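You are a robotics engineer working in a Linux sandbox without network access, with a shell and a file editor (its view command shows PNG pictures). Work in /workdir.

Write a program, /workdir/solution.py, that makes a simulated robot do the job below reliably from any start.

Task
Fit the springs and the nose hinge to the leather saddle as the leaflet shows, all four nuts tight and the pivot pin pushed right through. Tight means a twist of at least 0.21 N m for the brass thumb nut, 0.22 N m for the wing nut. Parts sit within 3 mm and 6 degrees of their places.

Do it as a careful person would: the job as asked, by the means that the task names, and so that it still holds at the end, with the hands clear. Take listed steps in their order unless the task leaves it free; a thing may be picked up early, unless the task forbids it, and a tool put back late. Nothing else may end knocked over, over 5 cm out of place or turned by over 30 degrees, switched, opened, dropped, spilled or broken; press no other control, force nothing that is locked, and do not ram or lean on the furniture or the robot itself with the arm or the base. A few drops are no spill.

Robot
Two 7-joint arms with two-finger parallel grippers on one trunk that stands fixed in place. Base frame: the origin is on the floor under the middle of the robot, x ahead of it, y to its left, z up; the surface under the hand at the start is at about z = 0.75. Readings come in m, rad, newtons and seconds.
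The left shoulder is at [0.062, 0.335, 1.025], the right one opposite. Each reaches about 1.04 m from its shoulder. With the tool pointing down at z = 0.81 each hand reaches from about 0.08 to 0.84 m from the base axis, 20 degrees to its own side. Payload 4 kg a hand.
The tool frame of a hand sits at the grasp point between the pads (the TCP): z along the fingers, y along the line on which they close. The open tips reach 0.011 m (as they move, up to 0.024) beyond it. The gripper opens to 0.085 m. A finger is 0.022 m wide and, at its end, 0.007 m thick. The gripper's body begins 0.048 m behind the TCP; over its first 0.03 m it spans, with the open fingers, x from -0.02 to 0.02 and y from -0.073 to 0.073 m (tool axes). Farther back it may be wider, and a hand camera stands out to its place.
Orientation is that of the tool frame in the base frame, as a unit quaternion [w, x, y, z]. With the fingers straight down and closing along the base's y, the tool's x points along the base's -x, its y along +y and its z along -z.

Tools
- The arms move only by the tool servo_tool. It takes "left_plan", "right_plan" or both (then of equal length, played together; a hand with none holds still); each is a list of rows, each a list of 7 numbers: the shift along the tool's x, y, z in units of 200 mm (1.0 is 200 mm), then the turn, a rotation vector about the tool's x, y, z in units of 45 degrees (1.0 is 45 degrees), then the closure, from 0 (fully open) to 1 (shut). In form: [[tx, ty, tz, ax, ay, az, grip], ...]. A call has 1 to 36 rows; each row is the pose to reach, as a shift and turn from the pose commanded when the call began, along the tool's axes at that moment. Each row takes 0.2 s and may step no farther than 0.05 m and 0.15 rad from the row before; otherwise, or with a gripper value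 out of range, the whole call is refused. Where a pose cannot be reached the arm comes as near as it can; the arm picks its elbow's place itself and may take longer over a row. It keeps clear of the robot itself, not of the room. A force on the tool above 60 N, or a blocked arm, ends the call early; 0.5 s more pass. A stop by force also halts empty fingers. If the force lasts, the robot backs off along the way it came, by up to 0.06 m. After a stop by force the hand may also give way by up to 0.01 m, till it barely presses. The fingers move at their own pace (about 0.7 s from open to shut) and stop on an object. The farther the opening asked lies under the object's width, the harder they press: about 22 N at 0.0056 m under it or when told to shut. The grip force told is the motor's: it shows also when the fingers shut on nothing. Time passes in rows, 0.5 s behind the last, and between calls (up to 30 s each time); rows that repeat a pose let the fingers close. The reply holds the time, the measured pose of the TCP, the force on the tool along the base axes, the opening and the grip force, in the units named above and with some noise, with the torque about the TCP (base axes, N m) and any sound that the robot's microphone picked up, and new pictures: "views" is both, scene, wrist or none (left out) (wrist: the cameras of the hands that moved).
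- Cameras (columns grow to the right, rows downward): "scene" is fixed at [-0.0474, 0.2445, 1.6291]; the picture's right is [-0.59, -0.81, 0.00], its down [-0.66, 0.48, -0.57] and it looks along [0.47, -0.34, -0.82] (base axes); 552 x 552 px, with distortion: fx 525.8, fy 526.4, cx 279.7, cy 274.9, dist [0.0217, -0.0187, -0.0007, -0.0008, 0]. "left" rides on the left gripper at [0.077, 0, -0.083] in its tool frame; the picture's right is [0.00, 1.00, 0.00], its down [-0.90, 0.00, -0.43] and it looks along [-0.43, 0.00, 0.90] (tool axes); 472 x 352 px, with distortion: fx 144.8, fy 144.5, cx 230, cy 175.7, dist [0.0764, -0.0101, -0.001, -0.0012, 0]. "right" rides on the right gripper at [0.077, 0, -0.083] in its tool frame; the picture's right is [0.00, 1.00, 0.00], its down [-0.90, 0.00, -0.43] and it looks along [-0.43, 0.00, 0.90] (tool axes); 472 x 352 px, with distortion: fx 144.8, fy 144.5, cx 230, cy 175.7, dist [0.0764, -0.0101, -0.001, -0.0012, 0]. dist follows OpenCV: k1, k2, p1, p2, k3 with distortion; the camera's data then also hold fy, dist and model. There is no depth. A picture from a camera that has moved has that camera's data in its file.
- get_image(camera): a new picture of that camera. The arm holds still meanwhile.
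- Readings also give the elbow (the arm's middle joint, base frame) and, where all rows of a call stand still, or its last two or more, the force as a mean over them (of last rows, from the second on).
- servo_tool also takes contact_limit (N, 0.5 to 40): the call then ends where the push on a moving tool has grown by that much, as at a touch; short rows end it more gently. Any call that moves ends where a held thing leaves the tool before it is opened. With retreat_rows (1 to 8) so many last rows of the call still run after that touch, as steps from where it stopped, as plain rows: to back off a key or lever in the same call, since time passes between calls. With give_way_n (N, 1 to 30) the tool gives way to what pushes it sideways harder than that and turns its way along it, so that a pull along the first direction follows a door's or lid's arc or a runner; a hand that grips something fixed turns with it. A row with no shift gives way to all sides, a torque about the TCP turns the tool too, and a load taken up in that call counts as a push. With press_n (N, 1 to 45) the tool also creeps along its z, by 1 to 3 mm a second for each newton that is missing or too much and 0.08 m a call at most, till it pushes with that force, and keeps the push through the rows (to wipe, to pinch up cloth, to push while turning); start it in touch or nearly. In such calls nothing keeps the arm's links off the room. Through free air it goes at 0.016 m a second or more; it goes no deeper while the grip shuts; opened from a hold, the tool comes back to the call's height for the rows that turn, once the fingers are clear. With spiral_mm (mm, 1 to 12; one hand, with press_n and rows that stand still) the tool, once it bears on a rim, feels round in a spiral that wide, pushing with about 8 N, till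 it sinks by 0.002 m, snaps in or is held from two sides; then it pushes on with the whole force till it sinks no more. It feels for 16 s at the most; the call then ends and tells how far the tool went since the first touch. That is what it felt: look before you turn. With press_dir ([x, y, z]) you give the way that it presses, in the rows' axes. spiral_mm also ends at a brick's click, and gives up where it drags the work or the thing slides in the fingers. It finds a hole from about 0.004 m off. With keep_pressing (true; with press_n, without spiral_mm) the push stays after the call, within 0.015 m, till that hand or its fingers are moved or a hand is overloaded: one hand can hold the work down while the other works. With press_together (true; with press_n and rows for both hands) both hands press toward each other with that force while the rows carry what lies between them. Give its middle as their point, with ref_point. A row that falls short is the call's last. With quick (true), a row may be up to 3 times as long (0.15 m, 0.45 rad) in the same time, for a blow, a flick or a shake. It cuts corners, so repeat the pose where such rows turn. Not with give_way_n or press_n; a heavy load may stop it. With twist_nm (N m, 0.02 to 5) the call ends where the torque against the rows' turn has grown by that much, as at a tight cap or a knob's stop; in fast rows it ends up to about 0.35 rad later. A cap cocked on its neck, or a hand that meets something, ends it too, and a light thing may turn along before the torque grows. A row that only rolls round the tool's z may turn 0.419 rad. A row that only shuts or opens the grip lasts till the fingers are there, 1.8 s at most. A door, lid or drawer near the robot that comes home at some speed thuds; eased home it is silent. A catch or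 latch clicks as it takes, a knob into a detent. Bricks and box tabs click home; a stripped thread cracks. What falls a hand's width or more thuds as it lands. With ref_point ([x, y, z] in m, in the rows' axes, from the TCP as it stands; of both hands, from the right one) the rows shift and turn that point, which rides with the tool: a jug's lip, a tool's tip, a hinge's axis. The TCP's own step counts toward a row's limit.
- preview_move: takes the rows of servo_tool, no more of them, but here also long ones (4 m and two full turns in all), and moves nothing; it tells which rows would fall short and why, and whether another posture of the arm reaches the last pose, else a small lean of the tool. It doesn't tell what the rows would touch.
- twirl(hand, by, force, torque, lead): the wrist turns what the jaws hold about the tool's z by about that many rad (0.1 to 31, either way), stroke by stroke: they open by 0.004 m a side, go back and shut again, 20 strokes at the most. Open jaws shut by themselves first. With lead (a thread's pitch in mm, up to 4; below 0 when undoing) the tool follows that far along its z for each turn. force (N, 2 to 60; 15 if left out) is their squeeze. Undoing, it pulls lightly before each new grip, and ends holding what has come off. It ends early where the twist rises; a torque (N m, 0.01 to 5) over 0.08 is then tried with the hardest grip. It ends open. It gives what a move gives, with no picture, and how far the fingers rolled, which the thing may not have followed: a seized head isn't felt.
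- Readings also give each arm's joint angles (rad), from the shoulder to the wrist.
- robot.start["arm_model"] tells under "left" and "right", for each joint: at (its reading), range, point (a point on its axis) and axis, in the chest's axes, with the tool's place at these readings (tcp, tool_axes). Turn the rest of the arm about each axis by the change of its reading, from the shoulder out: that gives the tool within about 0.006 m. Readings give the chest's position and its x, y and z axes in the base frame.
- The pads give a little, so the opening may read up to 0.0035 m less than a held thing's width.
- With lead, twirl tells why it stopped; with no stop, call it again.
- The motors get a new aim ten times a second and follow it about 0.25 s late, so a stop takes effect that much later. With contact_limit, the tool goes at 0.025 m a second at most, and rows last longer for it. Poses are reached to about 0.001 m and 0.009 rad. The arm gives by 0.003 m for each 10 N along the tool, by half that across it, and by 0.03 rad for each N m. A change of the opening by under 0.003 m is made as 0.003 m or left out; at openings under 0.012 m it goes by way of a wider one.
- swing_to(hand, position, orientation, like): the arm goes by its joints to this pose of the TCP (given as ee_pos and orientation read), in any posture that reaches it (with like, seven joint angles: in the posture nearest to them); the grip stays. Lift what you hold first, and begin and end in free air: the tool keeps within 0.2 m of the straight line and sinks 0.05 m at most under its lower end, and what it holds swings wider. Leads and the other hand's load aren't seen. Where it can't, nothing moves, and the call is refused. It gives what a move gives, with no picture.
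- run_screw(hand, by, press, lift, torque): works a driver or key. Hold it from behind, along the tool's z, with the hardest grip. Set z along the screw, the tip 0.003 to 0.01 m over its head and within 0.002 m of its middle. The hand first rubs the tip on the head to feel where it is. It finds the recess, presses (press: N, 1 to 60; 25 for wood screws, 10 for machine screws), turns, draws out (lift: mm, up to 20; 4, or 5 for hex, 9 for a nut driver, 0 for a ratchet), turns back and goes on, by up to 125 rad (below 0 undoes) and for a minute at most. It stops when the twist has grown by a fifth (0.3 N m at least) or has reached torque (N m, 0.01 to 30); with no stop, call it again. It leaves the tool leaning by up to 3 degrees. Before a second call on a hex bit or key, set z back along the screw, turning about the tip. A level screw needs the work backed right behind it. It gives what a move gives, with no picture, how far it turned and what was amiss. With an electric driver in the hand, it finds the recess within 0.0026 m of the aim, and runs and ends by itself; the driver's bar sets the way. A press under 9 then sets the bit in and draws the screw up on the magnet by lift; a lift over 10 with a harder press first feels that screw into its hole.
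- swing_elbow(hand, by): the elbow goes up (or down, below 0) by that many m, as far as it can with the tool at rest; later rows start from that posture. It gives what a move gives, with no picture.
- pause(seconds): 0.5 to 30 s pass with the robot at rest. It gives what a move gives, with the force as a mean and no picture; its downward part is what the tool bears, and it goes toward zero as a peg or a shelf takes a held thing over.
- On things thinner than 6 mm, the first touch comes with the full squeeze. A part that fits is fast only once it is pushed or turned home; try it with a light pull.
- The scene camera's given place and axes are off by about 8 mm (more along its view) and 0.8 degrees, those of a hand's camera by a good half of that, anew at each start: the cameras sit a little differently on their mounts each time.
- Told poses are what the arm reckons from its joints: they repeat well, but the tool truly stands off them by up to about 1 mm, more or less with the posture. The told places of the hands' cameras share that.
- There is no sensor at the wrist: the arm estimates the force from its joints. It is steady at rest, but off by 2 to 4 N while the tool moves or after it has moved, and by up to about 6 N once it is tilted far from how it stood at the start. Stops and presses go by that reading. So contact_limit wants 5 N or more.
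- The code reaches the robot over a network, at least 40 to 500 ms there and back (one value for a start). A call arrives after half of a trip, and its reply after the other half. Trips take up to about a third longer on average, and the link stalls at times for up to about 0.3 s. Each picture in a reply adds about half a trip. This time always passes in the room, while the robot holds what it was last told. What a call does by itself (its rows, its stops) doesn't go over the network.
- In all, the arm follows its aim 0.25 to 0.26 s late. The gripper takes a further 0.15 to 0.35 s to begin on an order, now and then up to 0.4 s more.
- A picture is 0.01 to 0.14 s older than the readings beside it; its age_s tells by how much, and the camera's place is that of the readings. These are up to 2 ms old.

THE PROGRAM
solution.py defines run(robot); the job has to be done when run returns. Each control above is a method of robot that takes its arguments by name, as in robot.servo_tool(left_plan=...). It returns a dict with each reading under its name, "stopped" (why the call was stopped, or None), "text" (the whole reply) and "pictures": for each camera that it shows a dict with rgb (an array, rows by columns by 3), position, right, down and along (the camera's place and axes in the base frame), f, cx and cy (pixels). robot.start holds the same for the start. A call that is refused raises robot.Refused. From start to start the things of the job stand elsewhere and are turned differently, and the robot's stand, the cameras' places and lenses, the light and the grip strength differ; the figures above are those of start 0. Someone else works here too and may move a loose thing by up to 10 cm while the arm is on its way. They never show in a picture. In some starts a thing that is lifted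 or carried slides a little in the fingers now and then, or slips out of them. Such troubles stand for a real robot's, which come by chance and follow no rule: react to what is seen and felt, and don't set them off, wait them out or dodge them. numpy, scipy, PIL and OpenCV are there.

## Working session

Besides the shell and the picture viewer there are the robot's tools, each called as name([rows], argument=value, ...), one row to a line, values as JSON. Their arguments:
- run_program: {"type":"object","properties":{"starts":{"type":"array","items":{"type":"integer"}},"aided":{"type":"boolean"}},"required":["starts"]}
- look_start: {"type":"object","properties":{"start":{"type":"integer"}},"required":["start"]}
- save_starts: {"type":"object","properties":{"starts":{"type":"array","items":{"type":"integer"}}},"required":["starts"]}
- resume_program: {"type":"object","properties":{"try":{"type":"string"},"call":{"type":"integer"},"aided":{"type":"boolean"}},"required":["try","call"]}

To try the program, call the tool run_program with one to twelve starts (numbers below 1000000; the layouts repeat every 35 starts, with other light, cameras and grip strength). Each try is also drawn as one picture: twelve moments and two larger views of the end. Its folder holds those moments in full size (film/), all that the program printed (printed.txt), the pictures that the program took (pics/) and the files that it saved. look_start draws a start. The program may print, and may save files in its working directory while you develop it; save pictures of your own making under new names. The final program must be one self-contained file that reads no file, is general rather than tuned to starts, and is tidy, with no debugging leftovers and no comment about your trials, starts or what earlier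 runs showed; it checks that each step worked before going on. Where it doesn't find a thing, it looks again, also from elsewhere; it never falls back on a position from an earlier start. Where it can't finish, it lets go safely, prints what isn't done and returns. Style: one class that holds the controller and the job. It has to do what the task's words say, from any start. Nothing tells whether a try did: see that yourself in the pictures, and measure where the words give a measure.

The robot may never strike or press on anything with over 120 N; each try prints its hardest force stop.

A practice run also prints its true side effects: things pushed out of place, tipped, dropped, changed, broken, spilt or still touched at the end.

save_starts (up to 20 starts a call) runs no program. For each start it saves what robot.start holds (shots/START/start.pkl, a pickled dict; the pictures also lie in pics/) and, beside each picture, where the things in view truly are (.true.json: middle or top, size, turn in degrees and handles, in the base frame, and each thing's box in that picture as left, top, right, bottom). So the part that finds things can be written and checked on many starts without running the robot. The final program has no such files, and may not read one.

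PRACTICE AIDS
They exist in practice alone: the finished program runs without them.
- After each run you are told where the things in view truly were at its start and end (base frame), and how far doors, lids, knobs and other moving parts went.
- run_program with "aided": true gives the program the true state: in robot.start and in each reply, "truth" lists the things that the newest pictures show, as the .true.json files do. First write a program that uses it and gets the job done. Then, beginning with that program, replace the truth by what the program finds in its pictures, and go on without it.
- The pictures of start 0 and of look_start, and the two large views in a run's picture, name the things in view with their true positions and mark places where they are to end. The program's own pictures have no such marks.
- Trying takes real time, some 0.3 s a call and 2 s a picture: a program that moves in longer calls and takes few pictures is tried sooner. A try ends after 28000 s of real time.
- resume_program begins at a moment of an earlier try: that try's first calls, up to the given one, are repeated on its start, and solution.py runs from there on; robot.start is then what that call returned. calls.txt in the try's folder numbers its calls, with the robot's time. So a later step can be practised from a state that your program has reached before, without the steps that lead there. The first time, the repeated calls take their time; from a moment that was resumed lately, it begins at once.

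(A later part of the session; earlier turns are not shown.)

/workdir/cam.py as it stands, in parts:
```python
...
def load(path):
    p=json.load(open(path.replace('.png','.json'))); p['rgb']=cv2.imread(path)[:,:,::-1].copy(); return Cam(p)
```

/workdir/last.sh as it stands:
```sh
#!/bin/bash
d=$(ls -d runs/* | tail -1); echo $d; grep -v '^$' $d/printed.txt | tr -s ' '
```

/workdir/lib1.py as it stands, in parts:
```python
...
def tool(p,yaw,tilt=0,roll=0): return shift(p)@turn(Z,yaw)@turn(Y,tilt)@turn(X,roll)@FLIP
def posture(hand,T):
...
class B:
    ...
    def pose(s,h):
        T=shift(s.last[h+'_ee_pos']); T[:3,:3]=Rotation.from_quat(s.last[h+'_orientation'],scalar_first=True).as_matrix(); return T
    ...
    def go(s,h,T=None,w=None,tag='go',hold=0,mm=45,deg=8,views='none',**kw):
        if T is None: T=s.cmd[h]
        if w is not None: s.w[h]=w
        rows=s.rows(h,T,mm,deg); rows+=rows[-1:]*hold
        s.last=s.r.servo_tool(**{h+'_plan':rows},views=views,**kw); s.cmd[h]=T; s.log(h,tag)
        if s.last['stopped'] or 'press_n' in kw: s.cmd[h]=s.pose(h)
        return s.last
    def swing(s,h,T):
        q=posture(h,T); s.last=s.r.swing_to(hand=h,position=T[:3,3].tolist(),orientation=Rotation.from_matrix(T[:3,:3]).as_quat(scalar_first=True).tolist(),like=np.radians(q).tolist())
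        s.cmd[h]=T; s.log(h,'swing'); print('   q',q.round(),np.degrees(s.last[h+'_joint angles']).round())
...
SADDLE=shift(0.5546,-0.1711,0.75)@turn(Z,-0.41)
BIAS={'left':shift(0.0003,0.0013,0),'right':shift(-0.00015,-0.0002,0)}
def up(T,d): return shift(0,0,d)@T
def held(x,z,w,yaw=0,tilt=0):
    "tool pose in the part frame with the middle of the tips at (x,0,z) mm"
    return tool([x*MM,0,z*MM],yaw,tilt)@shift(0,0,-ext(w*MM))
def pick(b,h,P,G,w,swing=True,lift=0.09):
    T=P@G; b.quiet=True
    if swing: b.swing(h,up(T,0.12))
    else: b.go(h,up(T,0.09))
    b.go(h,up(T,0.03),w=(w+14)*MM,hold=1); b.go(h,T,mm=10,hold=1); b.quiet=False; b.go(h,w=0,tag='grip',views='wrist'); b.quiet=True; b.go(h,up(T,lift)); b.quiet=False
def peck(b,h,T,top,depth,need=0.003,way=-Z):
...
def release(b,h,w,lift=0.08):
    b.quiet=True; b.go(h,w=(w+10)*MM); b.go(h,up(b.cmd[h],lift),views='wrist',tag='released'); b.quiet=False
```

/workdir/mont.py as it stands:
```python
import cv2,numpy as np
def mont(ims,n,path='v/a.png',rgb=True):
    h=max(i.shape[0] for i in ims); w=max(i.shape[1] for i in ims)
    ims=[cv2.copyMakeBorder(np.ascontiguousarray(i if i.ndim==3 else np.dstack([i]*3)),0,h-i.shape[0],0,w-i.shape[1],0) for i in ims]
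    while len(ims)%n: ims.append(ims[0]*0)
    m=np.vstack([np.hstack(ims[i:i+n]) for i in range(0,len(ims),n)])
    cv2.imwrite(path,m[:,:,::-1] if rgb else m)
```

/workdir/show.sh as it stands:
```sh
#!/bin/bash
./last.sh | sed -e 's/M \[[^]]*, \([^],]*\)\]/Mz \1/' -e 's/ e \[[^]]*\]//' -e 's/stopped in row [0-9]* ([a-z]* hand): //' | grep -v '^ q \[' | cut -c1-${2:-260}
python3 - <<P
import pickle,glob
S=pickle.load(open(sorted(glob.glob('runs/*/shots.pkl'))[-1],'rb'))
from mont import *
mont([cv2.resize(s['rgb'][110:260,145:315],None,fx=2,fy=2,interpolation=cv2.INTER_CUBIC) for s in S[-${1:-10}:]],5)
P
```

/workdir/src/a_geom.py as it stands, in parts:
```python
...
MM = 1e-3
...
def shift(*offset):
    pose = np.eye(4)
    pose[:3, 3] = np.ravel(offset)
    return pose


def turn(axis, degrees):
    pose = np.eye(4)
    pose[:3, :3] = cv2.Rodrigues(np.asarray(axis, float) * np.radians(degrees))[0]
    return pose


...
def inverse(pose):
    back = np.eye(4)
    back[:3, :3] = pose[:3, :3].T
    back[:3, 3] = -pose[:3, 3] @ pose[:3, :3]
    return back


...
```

```bash
cd /workdir; sed -n '/^def run/,$p' runs/009_start0/solution.py; grep -v '^$' runs/009_start0/printed.txt | tr -s ' ' | cut -c1-150 | grep -v '^ q' | tail -32
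```

```text
def run(robot):
    b=B(robot); h='left'
    b.swing('right',tool([0.35,-0.5,1.0],90))
    for p,w,x,z in (((0.44,0.055,0.767),28,-78,47),((0.375,0.055,0.767),28,-133.7,47),((0.5114,0.129,0.76),16,-78,53),((0.726,0.1495,0.75),16,-133.7,53)):
        G=held(0,1,w,-90); pick(b,h,shift(p),G,w,lift=0.18 if p[0]>.5 else 0.09)
        T=BIAS[h]@SADDLE@shift(x*MM,0,z*MM)@G
        b.go(h,up(T,0.13 if p[0]>.5 else 0.05)); peck(b,h,T,(77.2-z)*MM,(80-z)*MM); release(b,h,w,0.12)
    b.swing('left',tool([0.35,0.35,1.0],-90)); h='right'
    G=held(-15,-3,37.4,0); pick(b,h,shift(.4903,-.4774,.768)@turn(Z,3.83),G,37.4)
    T=BIAS[h]@SADDLE@shift(-133.7*MM,0,64*MM)@G
    b.go(h,up(T,0.05),views='wrist'); peck(b,h,T,13.2*MM,16*MM); release(b,h,37.4,0.1)
    P=shift(.4435,-.3758,.7677)@turn(Z,4)@turn(Y,-90)
    G=held(-6,14.5,38,0,90); pick(b,h,P,G,38,lift=0.04); b.truth('wing')
    P=shift(.36,-.28,.7577)@turn(Z,90)@turn(Y,-90)
    b.go(h,up(P@G,0.05)); b.go(h,up(P@G,0.004)); b.go(h,up(P@G,-0.003),contact_limit=5,mm=1,tag='put'); release(b,h,38,0.03); b.truth('wing')
    G=held(-6.5+11*np.sin(np.radians(50)),16-11*np.cos(np.radians(50)),38,0,40); pick(b,h,P,G,38,lift=0.04,swing=False); b.truth('wing')
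    P=shift(.40,-.30,.75)@turn(Z,180)
    b.go(h,up(P@G,0.08),views='wrist'); b.go(h,up(P@G,0.004)); b.go(h,up(P@G,-0.003),contact_limit=5,mm=1,tag='put',views='wrist'); b.truth('wing'); release(b,h,38,0.03); b.truth('wing')
    print('\n'*2500)
125.0 peck -1.0 -1.7 p [ 479. -167.7 851. ] e [ -0.5 -0.4 -25.4 -0.1 0.2 0.4] F [-0.7, 1.6, 1.4] M [-0.19, 0.01, 0.13] w 0.0 17.6 ['stopped in row 8 (
 depth 1.6
128.9 peck -0.0 -2.0 p [ 479. -169.5 851.4] e [ 0.3 -0.1 -25.8 0.2 -0.2 -0.1] F [0.2, 0.4, 1.2] M [-0.07, 0.16, 0.21] w 0.0 17.5 ['stopped in row 9 (l
 depth 1.2
132.7 peck 1.0 -1.7 p [ 478.5 -170.6 851.5] e [ 0.4 0.1 -25.9 0.2 -0.2 -0.1] F [-0.4, 1.5, 0.7] M [-0.1, 0.05, 0.17] w 0.0 17.4 ['stopped in row 9 (le
 depth 1.1
136.6 peck 1.7 -1.0 p [ 478. -170.6 851.3] e [ -0.4 -0.1 -25.7 -0.1 0.2 -0.1] F [1.3, -0.3, 0.3] M [0.13, 0.21, -0.01] w 0.0 18.0 ['stopped in row 9 (
 depth 1.3
149.8 grip p [727. 149.3 776.2] e [ 0.2 -1. -0.8 0. -0. 0. ] F [-0.4, 0.9, 1.5] M [-0.17, 0.06, 0.15] w 16.7 21.8 
154.9 go p [ 421.5 -169.4 959.2] e [ 0.6 -0.3 -0.8 0.1 -0.1 -0. ] F [1.3, 1.8, -0.9] M [-0.39, 0.21, -0.09] w 16.3 21.9 
160.7 peck 0.0 0.0 p [ 420.9 -169.4 841.2] e [ 0.6 0.3 -15.6 -0.1 -0.1 -0. ] F [1.3, -1.7, -1.1] M [0.01, 0.33, 0.06] w 16.3 22.1 ['stopped in row 17 
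 depth 11.4
171.9 swing p [ 350.3 350. 1000.1] e [ 0. -0.3 -0.1 -0.1 0.1 0. ] F [0.0, 0.5, 0.5] M [0.03, -0.05, -0.02] w 25.5 0.0 
183.3 grip p [ 475.3 -478.2 788.2] e [-0. -0.2 -0.3 0.2 0.1 -0.1] F [-0.8, 0.2, 4.9] M [0.06, 0.06, 0.18] w 38.0 21.3 
187.9 go p [ 407.1 -170.8 884.3] e [ 1.4 0.6 -0.4 0.2 0.2 -0.1] F [0.0, 0.5, -3.2] M [0.04, -0.16, -0.09] w 38.0 21.5 
191.6 peck 0.0 0.0 p [ 406.9 -170.9 847.5] e [ 1.2 0.7 -16.4 0.1 0.1 -0.1] F [0.8, -0.5, -0.9] M [0.08, 0.17, 0.09] w 38.0 22.0 ['stopped in row 7 (ri
 depth -0.4
198.4 peck 1.0 0.0 p [ 404.6 -170.1 833.2] e [-1.2 -1.1 -2.1 -0.3 -0.2 0. ] F [0.8, 0.8, -0.8] M [-0.09, 0.25, 0.09] w 38.0 21.7 ['stopped in row 20 (
 depth 13.9
209.6 grip p [ 430.7 -376.7 790.8] e [ 1.7 0. -6.3 -0.8 0.3 -0. ] F [-0.4, 0.7, 14.7] M [-0.39, -0.1, -0.11] w 25.5 21.4 
 TRUTH []
213.8 go p [ 359.2 -294.3 824.5] e [ 0.2 -0.8 0. 0.2 0. -0.1] F [-0.4, 0.2, 0.0] M [0.09, -0.21, -0.16] w 16.0 21.7 
215.1 go p [ 361. -292.2 783. ] e [ 2.3 1. -4.5 -0.1 0.2 -0.2] F [0.8, 3.3, 13.9] M [0.26, 0.12, 0.11] w 16.0 21.3 
217.2 put p [ 361.3 -290.9 780.1] e [ 3.6 1.3 -8.6 -0.2 0.4 -0.2] F [0.4, -0.5, 3.0] M [0.12, 0.03, -0.05] w 16.0 21.6 ['stopped in row 6 (right hand)
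 TRUTH []
227.5 grip p [ 359.7 -306.6 774.1] e [-0.3 -0.3 0. 0. -0.1 0.2] F [4.9, -2.7, -1.1] M [0.25, 0.45, 0.65] w 0.0 17.3 
 TRUTH []
232.0 go p [ 376.5 -301.6 844. ] e [13.3 -1.6 5.1 -2.4 20.9 29.3] F [0.3, 0.0, 2.7] M [0.15, 0.23, -0.05] w 0.0 17.1 ['right hand out of reach, approa
233.3 go p [ 376.6 -301.9 843.7] e [-35.5 -1.9 -52.8 -2.3 21. 29.4] F [1.7, -1.0, 2.4] M [0.14, 0.35, 0.08] w 0.0 17.8 ['right hand out of reach, appr
235.7 put p [ 377.1 -299. 838.3] e [-36.9 1. -53.7 -2.6 21.4 29.5] F [2.6, -1.0, 0.5] M [0.41, 0.43, 0.24] w 0.0 17.6 
 TRUTH []
 TRUTH []
```

```bash
cd /workdir; cat shapefit.py; python3 - <<'P'
import pickle
from mont import *
S=pickle.load(open('runs/005_start0/shots.pkl','rb'))
mont([cv2.resize(S[i]['rgb'][40:260,90:380],None,fx=2,fy=2,interpolation=cv2.INTER_CUBIC) for i in (18,19,20,21)],2)
P
```

```text
import pickle,sys
exec(open('src/a_geom.py').read())
from mont import mont
np.set_printoptions(suppress=True,linewidth=200,precision=2)
import ortho
def V(i):
    c=ortho.fix(i); T=np.eye(4); T[:3,:3]=Rotation.from_matrix(c.R.T).as_matrix(); T[:3,3]=c.p
    return Record(pose=T,lens=c.K,distortion=c.d,rgb=c.rgb,smooth=cv2.GaussianBlur(c.rgb.astype(np.float32),(0,0),0.5))
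def edges(view,px,n,reach):
    s=np.arange(-reach-0.5,reach+0.51,0.25)
    t=n[:,::-1]*[1,-1]
    prof=sum(sample(view.smooth,px[:,None]+n[:,None]*s[:,None]+a*t[:,None],cv2.INTER_CUBIC) for a in(-.6,0,.6))/3
    g=np.linalg.norm(prof[:,4:]-prof[:,:-4],axis=2); s=s[2:-2]
    peak=(g[:,1:-1]>=g[:,:-2])&(g[:,1:-1]>g[:,2:])
    sc=np.sqrt(g[:,1:-1])*peak*np.exp(-.5*(s[1:-1]/(0.6*reach))**2)
    k=sc.argmax(1); r=np.arange(len(k)); a,b,c=g[r,k],g[r,k+1],g[r,k+2]
    off=s[k+1]+0.125*(a-c)/np.minimum(a-2*b+c,-1e-6)*peak[r,k]
    return off,np.clip((b-4)/20,0,1)*peak[r,k]
def fitshape(make,p0,free,T,views,posew,reaches=(3,2.5,2,1.5,1.5,1.25,1.25,1.25),viewsig=0.4):
    names=list(free); p=dict(p0); dv=np.zeros((len(views),3)); x=np.zeros(6)
    for reach in reaches:
        body=make(**p); tree=cKDTree(np.c_[body.points,body.near*.01+body.far*.01])
        dP=[]
        for nme in names:
            b2=make(**{**p,nme:p[nme]+0.02}); j=cKDTree(np.c_[b2.points,b2.near*.01+b2.far*.01]).query(tree.data)[1]
            d=(b2.points[j]-body.points); tt=unit(body.runs); d-=tt*(d*tt).sum(1,keepdims=True); d/=0.02; d[np.linalg.norm(d,axis=1)>3e-3]=0; dP.append(d)
        dP=np.array(dP).reshape(len(names),len(body.points),3); obs=[]
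        for v,d in zip(views,dv):
            Tv=shift(d*MM)@T@nudge(x); idx,_=visible_edges(body,apply(inverse(Tv),v.pose[:3,3]))
            px=project(v,apply(Tv,body.points[idx])); t=project(v,apply(Tv,body.points[idx]+body.runs[idx]*.1))-px
            ok=in_picture(v,px)&(px[:,1]<200); idx,px,t=idx[ok],px[ok],t[ok]
            if not len(idx): obs.append(None); continue
            n=unit(t)[:,::-1]*[1,-1]; off,w=edges(v,px,n,reach); obs.append((idx,px+n*off[:,None],n,w*np.minimum(1,np.linalg.norm(t,axis=1)*5)))
        def res(y):
            P=body.points+np.tensordot(y[6:6+len(names)],dP,1); D=y[6+len(names):].reshape(-1,3); r=[]
            for v,d,o in zip(views,D,obs):
                if o: r.append(((project(v,apply(shift(d*MM)@T@nudge(y[:6]),P[o[0]]))-o[1])*o[2]).sum(1)*o[3]/(0.2*reach))
            r=np.concatenate(r); r=np.sign(r)*np.sqrt(np.log1p(r*r))
            return np.r_[r,y[:6]/posew,(y[6:6+len(names)]+[p[k]-p0[k] for k in names])/1.0,3*D.ravel()/viewsig]
        y=least_squares(res,np.r_[x,np.zeros(len(names)),dv.ravel()],max_nfev=8).x
        x=y[:6]; dv=y[6+len(names):].reshape(-1,3)
        for k,d in zip(names,y[6:]): p[k]+=d
    T2=T@nudge(x); print({k:round(float(p[k]),2) for k in names},'pos',T2[:3,3]*1e3,'step',x)
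    return make(**p),T2,dv
def draw(v,body,T,size=330):
    idx,_=visible_edges(body,apply(inverse(T),v.pose[:3,3])); px=project(v,apply(T,body.points[idx])); px=px[in_picture(v,px,0)]
    if not len(px): return np.zeros((size,size,3),np.uint8)
    c=(px.min(0)+px.max(0))/2; k=size/(np.ptp(px,axis=0).max()+14); M=np.array([[k,0,size/2-k*c[0]],[0,k,size/2-k*c[1]]])
    im=cv2.warpAffine(v.rgb,M,(size,size),flags=cv2.INTER_CUBIC); im=(255*(im/255.)**.8).astype(np.uint8)
    for q in px*k+M[:,2]: cv2.circle(im,tuple(np.round(q*8).astype(int)),8,(0,120,255),-1,cv2.LINE_AA,3)
    return im
def hinge(x0=-70,x1=72.5,w=18,t=4,r=4.6,h1=55,e0=-66,e1=-42,eh=28,ei=14.5,eo=19,hz=16,hx=-54,hr=4.6,r0=-66.6,r1=-41.2,r2=-38,rh=7):
    return solid([prism(plate(x0,x1,-w,w,4,4),0,t),prism(plate(e0,e1,0,eh,0,3),ei,eo,1),prism(plate(e0,e1,0,eh,0,3),-eo,-ei,1),prism(plate(x0,r0,-14,14),1,rh),prism(plate(r1,r2,-14,14),1,rh)],
      [((0,0,t),Z,r),((h1,0,t),Z,r)]+[((hx,s*y,hz),s*d*Y,hr) for s in(1,-1) for y,d in((eo,1),(ei,-1))])
def bar(l=94,w=14,t=4,h=76,r=4.8,lt=3,lw=14,lh=32,hz=20,hr=4.6):
    return solid([prism(plate(-l,l,-w,w,4,4),0,t),prism(plate(-lw,lw,1,lh,0,3),-lt,lt,0)],[((s*h,0,t),Z,r) for s in(1,-1)]+[((s*lt,0,hz),s*X,hr) for s in(1,-1)])
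def block(l=13.5,w=12,h=24,c=3,t=4.5,tw=12,th=54,tc=4,z1=12,z2=43,r=4.6,r2=4.5):
    return solid([prism(plate(-w,w,0,h,c,c),-l,l,0),prism(plate(-tw,tw,h-3,th,0,tc),-t,t,0)],[((s*l,0,z1),s*X,r) for s in(1,-1)]+[((s*t,0,z2),s*X,r2) for s in(1,-1)])
def pin(r=4,l=50,R=8,L=18): return solid([rod(r,-l,1,0),rod(R,0,L,0)])
def wing(r=8,h=12,t=1.5,a=20,z0=1.5,x1=11,z1=2,z2=13,z3=19,x4=17.5,z4=23,x5=13,z5=22,z6=11):
    o=np.array([(6,z0),(x1,z1),(a,z2),(a,z3),(x4,z4),(x5,z5),(6,z6)])
    return solid([rod(r,0,h),prism(o,-t,t,1),prism(o*[-1,1],-t,t,1)],[((0,0,h),Z,4),((0,0,0),-Z,4)])
def ring(R,h,r): return solid([rod(R,0,h)],[((0,0,h),Z,r)])
def hat(R,h,r,b,bh): return solid([rod(R,bh,h),rod(b,0,bh+1)],[((0,0,h),Z,r)])
def studs(y=76,R=21,z0=46,z1=48,b=11.5,z2=54,r=4,top=152,n1=-78,n2=-133,ny1=0,ny2=0,nt=80):
    return solid([q for s in(1,-1) for q in(rod(R,z0,z1,2,(0,s*y)),rod(b,z0,z2,2,(0,s*y)),rod(r,z0,top,2,(0,s*y)))]+[rod(r,z0,nt,2,(n1,ny1)),rod(r,z0,nt,2,(n2,ny2))])
import inspect
def dflt(f): return {k:v.default for k,v in inspect.signature(f).parameters.items()}
if __name__=='__main__':
    ims=[]; flat=np.array([5,5,.02,.02,.02,5])
    def go(f,T,ids,w=flat,p=None,fixed=(),show=2,**kw):
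        p=p or dflt(f); vs=[V(i) for i in ids]; print(f.__name__,end=' '); b,T,dv=fitshape(f,p,[k for k in p if k not in fixed],T,vs,w,**kw)
        for v,d in list(zip(vs,dv))[:show]: ims.append(draw(v,b,shift(d*MM)@T))
        return T
    Ts=go(studs,shift(.555,-.171,.75)@turn(Z,-.2),(3,9,0,1,2,4,5,6,7,8,26,27,28,29),viewsig=0.05,reaches=(5,4,3,3,2,2,1.5,1.25,1.25))
    R=ortho.X[ortho.X[:,2]<.8]; R=apply(inverse(Ts),R)*1e3; print(R[np.argsort(np.arctan2(R[:,1],R[:,0]+40))].round(1).tolist()); pickle.dump(Ts,open('Ts.pkl','wb'))
    go(hinge,shift(.4905,-.4772,.768)@turn(Z,4),(15,14,16,17,12,20,13))
    T=go(bar,shift(.473,-.56,.783)@turn(Z,-11)@turn(Y,5)@shift(0,0,-.016),(20,19,18,21,15),np.full(6,5.),reaches=(6,5,4,3,3,2,1.5,1.25,1.25))
    go(block,shift(.622,-.35,.76)@turn(Z,-1),(14,22,23,24,25))
    go(pin,shift(.623,-.413,.78)@turn(Z,-86)@shift(.016,0,0),(22,24,23,25),np.array([5,5,5,.02,.02,5]),show=1)
    T=go(wing,shift(.433,-.376,.766)@turn(Z,-86)@turn(X,105)@shift(0,0,-.009),(13,12,10,11),np.full(6,5.)); print(T)
    go(ring,shift(.511,.128,.76),(33,34,35,41,36,37),p=dict(R=8,h=11,r=4.6),show=1)
    go(ring,shift(.44,.12,.767),(32,33,31,41,36),p=dict(R=13,h=6,r=4.6),show=1)
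    go(hat,shift(.507,.197,.76),(33,34,35,41,36,37),p=dict(R=13,h=15,r=4,b=9,bh=4),show=1)
    go(hat,shift(.299,.14,.75),(32,30,31,33),p=dict(R=20,h=14,r=4.6,b=11.5,bh=7),show=1)
    mont(ims,5)
```

View /workdir/v/a.png

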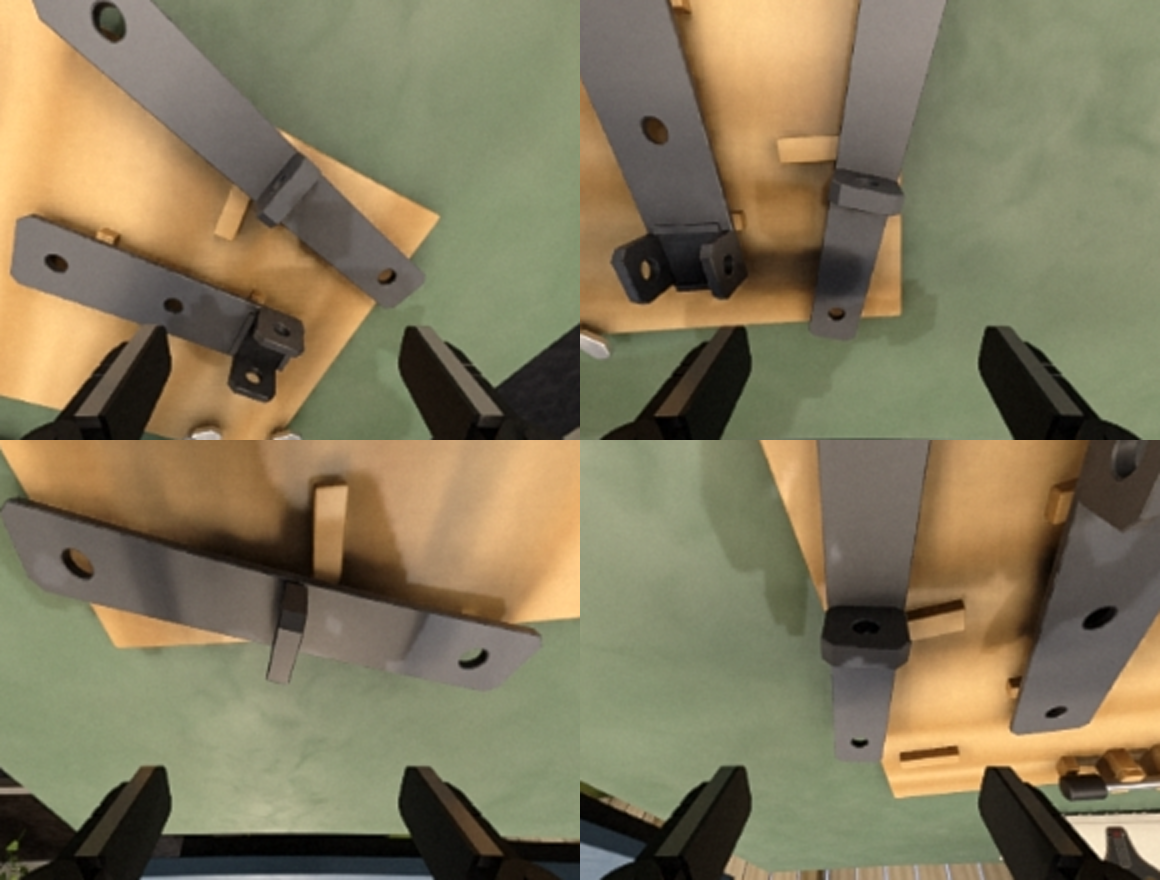

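```bash
cd /workdir; cat src/a_geom.py lib1.py > solution.py; cat >> solution.py <<'P'
def run(robot):
    b=B(robot); h='left'
    b.swing('right',tool([0.35,-0.5,1.0],90))
    for p,w,x,z,yaw in (((0.44,0.055,0.767),28,-78,47,-90),((0.375,0.055,0.767),28,-133.7,47,-90),((0.5114,0.129,0.76),16,-78,53,-10),((0.726,0.1495,0.75),16,-133.7,53,-90)):
        G=held(0,1,w,yaw); pick(b,h,shift(p),G,w,lift=0.18 if p[0]>.5 else 0.09)
        T=BIAS[h]@SADDLE@shift(x*MM,0,z*MM)@G
        b.go(h,up(T,0.13 if p[0]>.5 else 0.05)); peck(b,h,T,(77.2-z)*MM,(80-z)*MM); release(b,h,w,0.12)
    b.swing('left',tool([0.35,0.35,1.0],-90)); h='right'
    G=held(-15,-3,37.4,0); pick(b,h,shift(.4903,-.4774,.768)@turn(Z,3.83),G,37.4)
    T=BIAS[h]@SADDLE@shift(-133.7*MM,0,64*MM)@G
    b.go(h,up(T,0.05),views='wrist'); peck(b,h,T,13.2*MM,16*MM); release(b,h,37.4,0.1)
    P=shift(.4435,-.3758,.7677)@turn(Z,4)@turn(Y,-90)
    G=held(0,14.5,38,0,80)@shift(0,0,0.005)@turn(Z,180)
    T=P@G
    b.swing(h,up(T,0.1)); b.go(h,up(T,0.03),w=0.056); b.go(h,T,mm=10,views='wrist')
    for w in (44,40,36): b.go(h,w=w*MM,views='wrist',hold=1)
    b.go(h,up(T,0.15),views='wrist',mm=20)
    N=BIAS[h]@SADDLE@shift(-78*MM,0,68*MM); T=N@turn(Z,-70)@G
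    b.swing(h,up(T,0.1)); b.go(h,up(T,0.02),views='wrist')
    b.go(h,up(T,0.012),hold=1); b.go(h,T,contact_limit=5,mm=1,views='wrist',tag='touch'); print((b.pose(h)@inverse(G))[:3,3]*1e3)
    b.go(h,w=0.048,views='wrist'); b.go(h,up(T,0.08),views='wrist')
    print('\n'*2500)
P
python3 - <<'P'
exec(open('/workdir/solution.py').read())
P=shift(.4435,-.3758,.7677)@turn(Z,4)@turn(Y,-90)
G=held(0,14.5,38,0,80)@shift(0,0,0.005)@turn(Z,180)
print(posture('right',P@G),posture('right',up(P@G,.1)))
N=SADDLE@shift(-78*MM,0,68*MM)
for y in range(-180,1,10): print(y,posture('right',N@turn(Z,y)@G))
P
```

```text
[-44.24  40.21 -49.34 130.42  72.55  29.17 121.77] [  -9.23   15.66    0.    124.15   -4.49   30.53 -163.09]
-180 None
-170 None
-160 None
-150 None
-140 None
-130 [ -34.07   74.2   -13.31  141.48 -111.74   77.6  -142.1 ]
-120 [ -36.95   69.23  -14.42  132.64  -97.64   67.71 -157.28]
-110 [-69.88  94.76 -64.   123.13 -15.96  14.57 127.97]
-100 [-54.19  76.63 -43.37 113.2  -48.49  42.83 156.46]
-90 [-32.12  67.13 -15.59 102.95 -59.13  72.38 163.39]
-80 [-28.36  68.91 -15.52  92.42 -50.89  79.61 155.59]
-70 [-24.08  71.44 -15.36  81.6  -44.51  88.   149.93]
-60 [-19.42  74.59 -15.17  70.41 -39.51  97.12 145.88]
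-50 [-14.48  78.3  -14.97  58.71 -35.52 106.82 143.05]
-40 None
-30 None
-20 None
-10 None
0 None
```

```bash
cd /workdir; sed -i 's/T=N@turn(Z,-70)@G/T=N@turn(Z,-80)@G/' solution.py
```

```text
(no output)
```

run_program(starts=[0], aided=true)

```text
start 0: the program ran to its end; ended at 190 s after 65 calls; force stops 2, the hardest at 69 N; side effects: none; picture: runs/011_start0/film.png
truly, at the start (base frame, m): coil spring middle [0.655, 0.037, 0.769], turned -90.0 degrees; spring cup middle [0.761, 0.066, 0.757], turned -172.0 degrees; thick leather washer middle [0.44, 0.12, 0.77], turned -90.0 degrees; coil spring middle [0.565, 0.114, 0.794], turned 123.0 degrees; spring cup middle [0.299, 0.14, 0.757], turned 141.0 degrees; thick leather washer middle [0.44, 0.055, 0.77], turned -90.0 degrees; spring cross bar middle [0.473, -0.56, 0.783], turned -11.0 degrees; thick leather washer middle [0.375, 0.12, 0.77], turned -90.0 degrees; hinge spacer middle [0.511, 0.128, 0.765], turned 155.0 degrees; thick leather washer middle [0.375, 0.055, 0.77], turned -90.0 degrees; hinge spacer middle [0.726, 0.149, 0.755], turned 16.0 degrees; nose hinge middle [0.493, -0.477, 0.782], turned -86.0 degrees; pivot block middle [0.622, -0.35, 0.787], turned -1.0 degrees; pivot pin middle [0.623, -0.413, 0.78], turned -86.0 degrees; brass thumb nut middle [0.575, 0.197, 0.767], turned -90.0 degrees; brass thumb nut middle [0.507, 0.197, 0.767], turned -90.0 degrees
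truly, at the end (base frame, m): coil spring middle [0.655, 0.037, 0.769], turned -90.0 degrees; spring cup middle [0.761, 0.066, 0.757], turned -172.0 degrees; thick leather washer middle [0.44, 0.12, 0.77], turned -90.0 degrees; coil spring middle [0.565, 0.114, 0.794], turned 123.0 degrees; spring cup middle [0.299, 0.14, 0.757], turned 141.0 degrees; thick leather washer middle [0.477, -0.17, 0.799], turned -91.0 degrees; spring cross bar middle [0.473, -0.56, 0.783], turned -11.0 degrees; thick leather washer middle [0.375, 0.12, 0.77], turned -90.0 degrees; hinge spacer middle [0.477, -0.17, 0.807], turned 153.0 degrees; thick leather washer middle [0.421, -0.169, 0.799], turned -90.0 degrees; hinge spacer middle [0.421, -0.17, 0.807], turned 24.0 degrees; nose hinge middle [0.419, -0.171, 0.829], turned -90.0 degrees; pivot block middle [0.622, -0.35, 0.787], turned -1.0 degrees; brass thumb nut middle [0.575, 0.197, 0.767], turned -90.0 degrees; brass thumb nut middle [0.507, 0.197, 0.767], turned -90.0 degrees; wing nut middle [0.38, -0.396, 0.768], turned -77.0 degrees
```

```bash
cd /workdir; ./show.sh 10 170; tail -3 runs/011*/calls.txt
```

```text
runs/011_start0
2.7 swing p [ 349.7 -500.3 1000. ] F [0.0, 0.6, 1.4] Mz -0.11 w 85.1 0.0 
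15.2 grip p [440.3 54.9 791.9] F [0.9, 0.1, -0.3] Mz 0.07 w 28.1 22.0 
18.8 go p [ 477.1 -169.4 871.2] F [1.0, 0.6, 0.3] Mz -0.18 w 28.1 21.3 
27.6 peck 0.0 0.0 p [ 476.9 -169.6 820.8] F [1.2, 1.8, 2.7] Mz 0.11 w 28.1 22.0 
 depth 31.2
39.9 grip p [374.8 54.8 791.9] F [1.1, 0.0, -0.6] Mz 0.03 w 28.1 21.9 
43.3 go p [ 421.4 -169.8 871.5] F [-0.1, -0.1, -1.4] Mz -0.03 w 28.1 22.0 
52.3 peck 0.0 0.0 p [ 421.2 -169.2 821.1] F [0.6, -0.4, 1.4] Mz 0.11 w 28.1 22.5 ['TOUCH']
 depth 30.9
65.5 grip p [511.3 129. 785.5] F [-1.7, -0.9, 0.9] Mz -0.01 w 16.7 21.5 
69.9 go p [ 477.1 -169.5 958.3] F [2.7, 0.7, -0.7] Mz -0.06 w 16.7 21.8 
78.9 peck 0.0 0.0 p [ 476.7 -169.6 827.4] F [-0.1, 1.3, 0.7] Mz 0.06 w 16.7 21.7 ['TOUCH']
 depth 25.2
95.3 grip p [726. 149.5 775.4] F [1.6, -0.8, 1.1] Mz 0.12 w 16.7 21.5 
101.1 go p [ 422.7 -168.4 958.7] F [0.9, -0.6, -0.5] Mz -0.02 w 16.7 21.0 
110.9 peck 0.0 0.0 p [ 421.2 -169.3 827.3] F [1.1, -0.1, 2.0] Mz 0.05 w 16.3 21.8 ['TOUCH']
 depth 25.3
121.6 swing p [350.5 350.3 999.4] F [0.9, 0.0, -1.7] Mz 0.05 w 25.5 0.1 
132.8 grip p [ 475.2 -478.4 788.4] F [0.5, 0.6, 1.0] Mz -0.01 w 38.0 21.7 
137.3 go p [ 406.3 -170.7 883.5] F [0.7, -0.6, -1.0] Mz -0.1 w 38.0 21.6 
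143.6 peck 0.0 0.0 p [ 405.5 -170.6 833.2] F [1.6, 0.2, 0.9] Mz 0.17 w 38.0 21.8 ['TOUCH']
 depth 13.9
154.7 swing p [ 426.1 -377. 885. ] F [-0.3, 0.6, 1.9] Mz 0.01 w 47.5 0.0 
156.5 go p [ 425.2 -377.4 814.9] F [0.2, 0.1, 1.7] Mz 0.15 w 56.2 0.0 
158.0 go p [ 425.3 -377. 785.4] F [0.5, 0.8, 1.8] Mz 0.0 w 56.2 0.0 
159.8 go p [ 425.7 -376.9 785.8] F [0.1, -0.2, 2.1] Mz 0.08 w 44.5 0.0 
161.4 go p [ 425.6 -376.9 785.8] F [0.1, -0.2, 2.1] Mz 0.08 w 40.3 0.0 
163.3 go p [ 425.6 -376.8 785.9] F [-0.3, 0.2, 2.0] Mz 0.07 w 36.9 0.7 
165.9 go p [ 425.6 -377.4 935.4] F [1.2, 0.1, -0.8] Mz 0.04 w 36.5 0.2 
182.5 swing p [ 479.6 -188. 935.4] F [7.3, -3.2, -2.8] Mz 0.88 w 36.5 0.1 
184.1 go p [ 480.8 -187.9 885.7] F [6.6, -1.4, -1.9] Mz 0.93 w 36.5 0.0 ['stops so far: 1, the hardest at 64 N', 'the force on the tool passed its limit at 64 N (the read
185.7 go p [ 480.3 -188.1 887.9] F [6.2, -2.8, -1.2] Mz 0.7 w 37.2 0.1 ['stops so far: 2, the hardest at 69 N', 'the force on the tool passed its limit at 69 N (the readi
187.2 touch p [ 480.8 -187.5 888.9] F [5.6, -3.0, -2.3] Mz 0.66 w 35.7 0.1 ['stops so far: 2, the hardest at 69 N', 'TOUCH']
[ 480.14 -170.63 870.64]
188.9 go p [ 480.6 -187.1 889.6] F [5.4, -1.7, 0.7] Mz 0.87 w 47.5 0.0 ['stops so far: 2, the hardest at 69 N']
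190.1 go p [ 479.6 -189. 915.6] F [7.4, -2.0, -3.4] Mz 0.72 w 47.5 0.1 ['stops so far: 2, the hardest at 69 N']
63 187.2 s servo_tool
64 188.9 s servo_tool
65 190.1 s servo_tool
```

View /workdir/v/a.png

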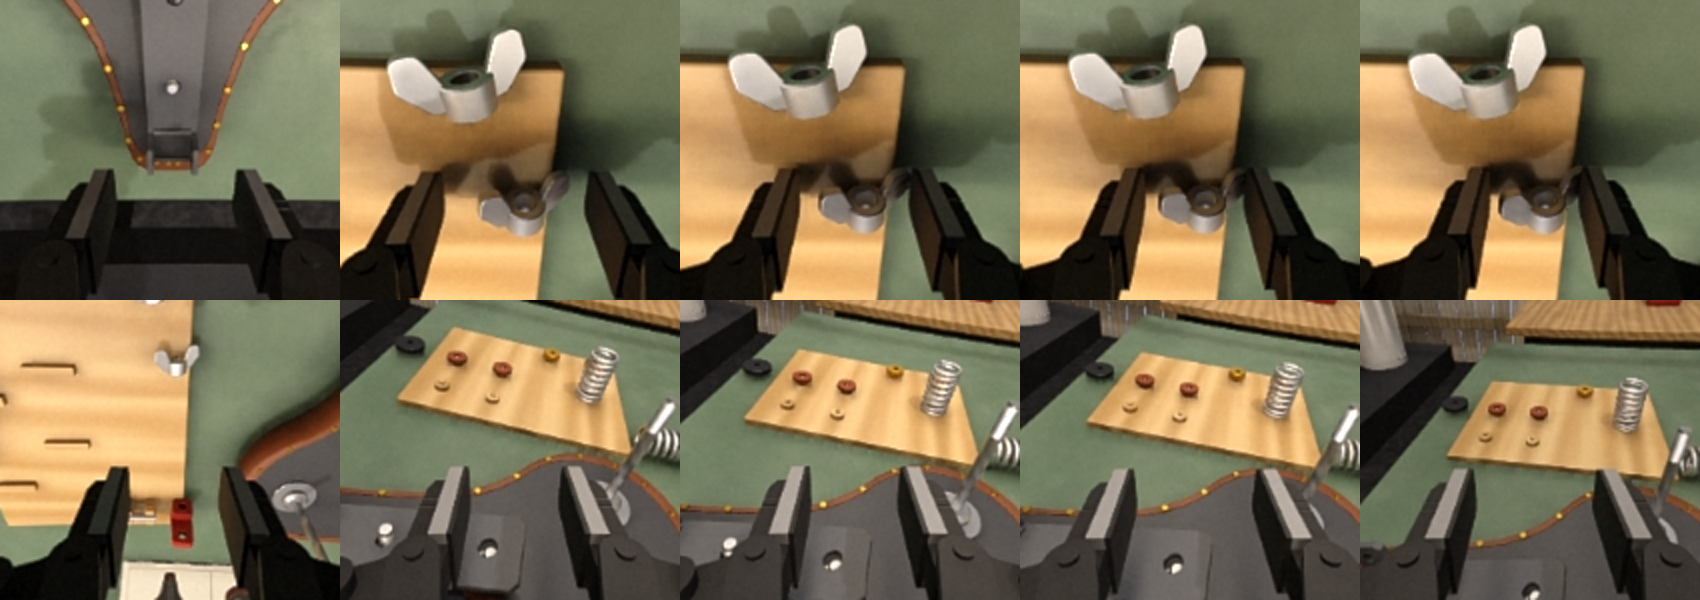

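```bash
cd /workdir; python3 - <<'P'
import pickle,glob
from mont import *
S=pickle.load(open('runs/011_start0/shots.pkl','rb'))
for i,s in enumerate(S):
    print(i,s['tag'],[(t['centre'],t['yaw'],t['tilt']) for t in s['truth'] or [] if t['name']=='nose hinge'])
f=sorted(glob.glob('runs/011_start0/film/*'))
mont([cv2.resize(S[5]['rgb'][20:260,100:360],None,fx=2.3,fy=2.3,interpolation=cv2.INTER_CUBIC)]+[cv2.imread(f[-1])[:,:,::-1],cv2.imread(f[-3])[:,:,::-1]],3); print(f)
P
grep -n swing runs/011_start0/calls.txt | tail -4
```

```text
0 grip [([0.493, -0.477, 0.782], -86.0, 0)]
1 released [([0.493, -0.477, 0.782], -86.0, 0)]
2 grip [([0.493, -0.477, 0.782], -86.0, 0)]
3 released [([0.493, -0.477, 0.782], -86.0, 0)]
4 grip [([0.493, -0.477, 0.782], -86.0, 0)]
5 released [([0.493, -0.477, 0.782], -86.0, 0)]
6 grip [([0.493, -0.477, 0.782], -86.0, 0)]
7 released [([0.493, -0.477, 0.782], -86.0, 0)]
8 grip [([0.493, -0.477, 0.782], -86.0, 0)]
9 go [([0.424, -0.171, 0.878], -90.0, 0)]
10 released [([0.419, -0.171, 0.829], -90.0, 16)]
11 go [([0.419, -0.171, 0.829], -90.0, 16)]
12 go [([0.419, -0.171, 0.829], -90.0, 16)]
13 go [([0.419, -0.171, 0.829], -90.0, 16)]
14 go [([0.419, -0.171, 0.829], -90.0, 16)]
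15 go [([0.419, -0.171, 0.829], -90.0, 16)]
16 go [([0.419, -0.171, 0.829], -90.0, 16)]
17 touch [([0.419, -0.171, 0.829], -90.0, 15)]
18 go [([0.419, -0.171, 0.829], -90.0, 15)]
19 go [([0.419, -0.171, 0.829], -90.0, 15)]
['runs/011_start0/film/00_0s.png', 'runs/011_start0/film/01_15s.png', 'runs/011_start0/film/02_34s.png', 'runs/011_start0/film/03_52s.png', 'runs/011_start0/film/04_68s.png', 'runs/011_start0/film/05_91s.png', 'runs/011_start0/film/06_97s.png', 'runs/011_start0/film/07_111s.png', 'runs/011_start0/film/08_129s.png', 'runs/011_start0/film/09_146s.png', 'runs/011_start0/film/10_163s.png', 'runs/011_start0/film/11_190s.png']
42:42 121.6 s swing_to
43:43 127.5 s swing_to
53:53 154.7 s swing_to
60:60 182.5 s swing_to
```

View /workdir/v/a.png

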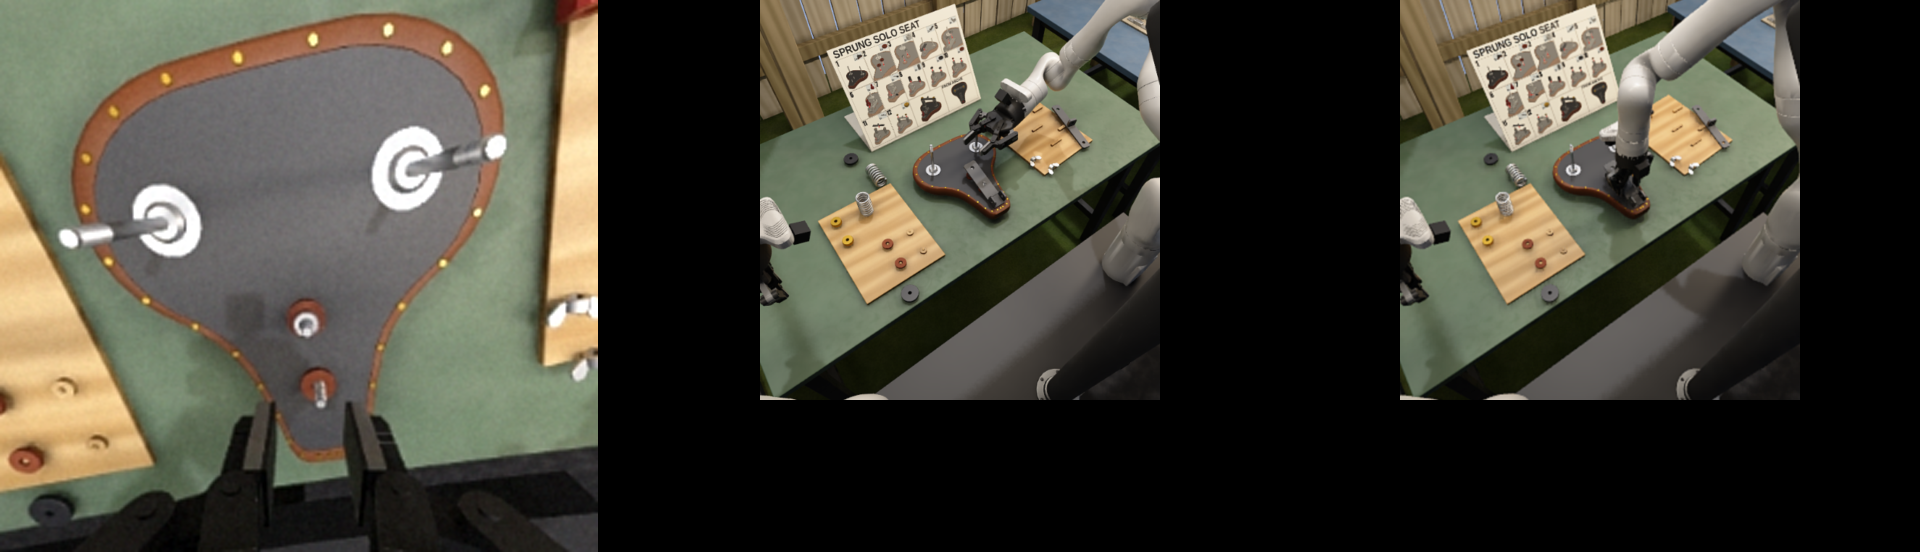

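```bash
cd /workdir; python3 - <<'P'
import pickle,glob
from mont import *
S=pickle.load(open('runs/009_start0/shots.pkl','rb'))
for i,s in enumerate(S):
    if i>7: print(i,s['tag'],[(t['centre'],t['yaw'],t['tilt']) for t in s['truth'] or [] if t['name']=='nose hinge'])
S2=pickle.load(open('runs/011_start0/shots.pkl','rb'))
mont([cv2.resize(s['rgb'][60:260,130:330],None,fx=3,fy=3,interpolation=cv2.INTER_CUBIC) for s in (S[10],S2[10])],2)
P
sed -n 48,56p runs/011_start0/calls.txt; ls runs/003_start0/pics runs/004_start0/pics | head -40
```

```text
8 grip [([0.493, -0.477, 0.782], -86.0, 0)]
9 go [([0.425, -0.171, 0.879], -90.0, 0)]
10 released [([0.421, -0.17, 0.828], -90.0, 8)]
11 grip [([0.421, -0.17, 0.828], -90.0, 8)]
12 released [([0.421, -0.17, 0.828], -90.0, 8)]
13 grip [([0.421, -0.17, 0.828], -90.0, 8)]
14 go [([0.421, -0.17, 0.828], -90.0, 8)]
15 put [([0.421, -0.17, 0.828], -90.0, 8)]
16 released [([0.421, -0.17, 0.828], -90.0, 8)]
48 137.3 s servo_tool
49 138.8 s servo_tool
50 143.6 s servo_tool
51 145.8 s servo_tool
52 147.2 s servo_tool
53 154.7 s swing_to
54 156.5 s servo_tool
55 158.0 s servo_tool
56 159.8 s servo_tool
runs/003_start0/pics:
000_left.json
000_left.png
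000_right.json
000_right.png
000_scene.json
000_scene.png
003_right.json
003_right.png
005_right.json
005_right.png
006_right.json
006_right.png
007_right.json
007_right.png
009_right.json
009_right.png
010_right.json
010_right.png
011_right.json
011_right.png
013_right.json
013_right.png
014_right.json
014_right.png
015_right.json
015_right.png
017_right.json
017_right.png
018_right.json
018_right.png
020_right.json
020_right.png
021_right.json
021_right.png
022_right.json
022_right.png
025_right.json
025_right.png
026_right.json
```

View /workdir/v/a.png

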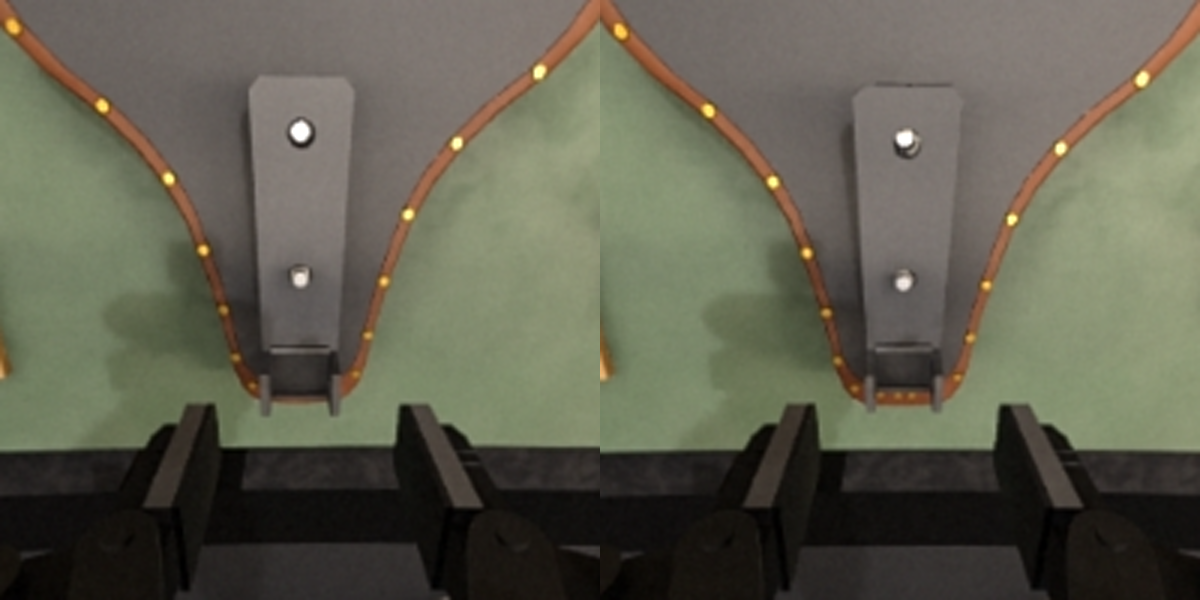

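```bash
cd /workdir; ls v; ls runs/004_start0/pics | tr '\n' ' '
```

```text
a.png
b.png
m0.png
m1.png
m2.png
000_left.json 000_left.png 000_right.json 000_right.png 000_scene.json 000_scene.png 002_right.json 002_right.png 003_right.json 003_right.png 005_right.json 005_right.png 006_right.json 006_right.png 007_right.json 007_right.png 009_right.json 009_right.png 010_right.json 010_right.png 011_right.json 011_right.png 013_right.json 013_right.png 014_right.json 014_right.png 017_right.json 017_right.png 018_right.json 018_right.png 020_right.json 020_right.png 021_right.json 021_right.png 023_right.json 023_right.png 024_right.json 024_right.png 026_right.json 026_right.png 027_right.json 027_right.png 
```

```bash
cd /workdir; python3 - <<'P'
import glob
from mont import *
f=sorted(glob.glob('runs/004_start0/pics/0*_right.png'))[1:]
mont([cv2.putText(cv2.resize(cv2.imread(x)[:,:,::-1],None,fx=.5,fy=.5,interpolation=cv2.INTER_AREA),x[-13:-10],(2,12),0,.4,(255,0,0)) for x in f],6)
P
```

```text
(no output)
```

View /workdir/v/a.png

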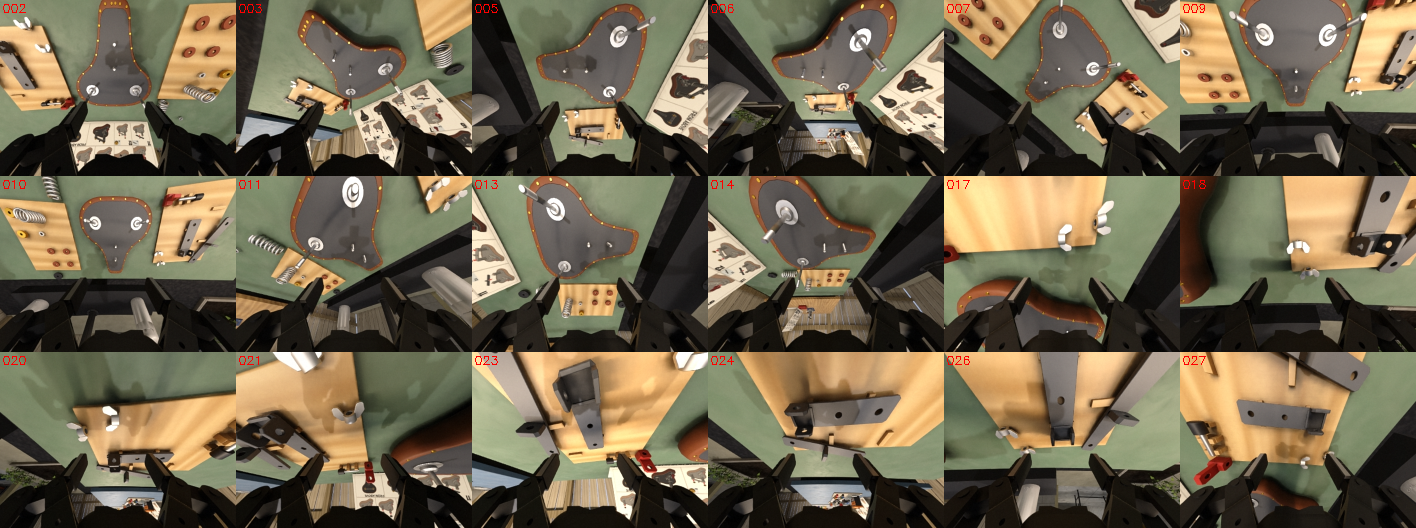

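```bash
cd /workdir; python3 - <<'P'
import glob
from mont import *
f=sorted(glob.glob('runs/003_start0/pics/0*_right.png'))[1:]
mont([cv2.putText(cv2.resize(cv2.imread(x)[:,:,::-1],None,fx=.4,fy=.4,interpolation=cv2.INTER_AREA),x[-13:-10],(2,12),0,.4,(255,0,0)) for x in f],7)
P
```

```text
(no output)
```

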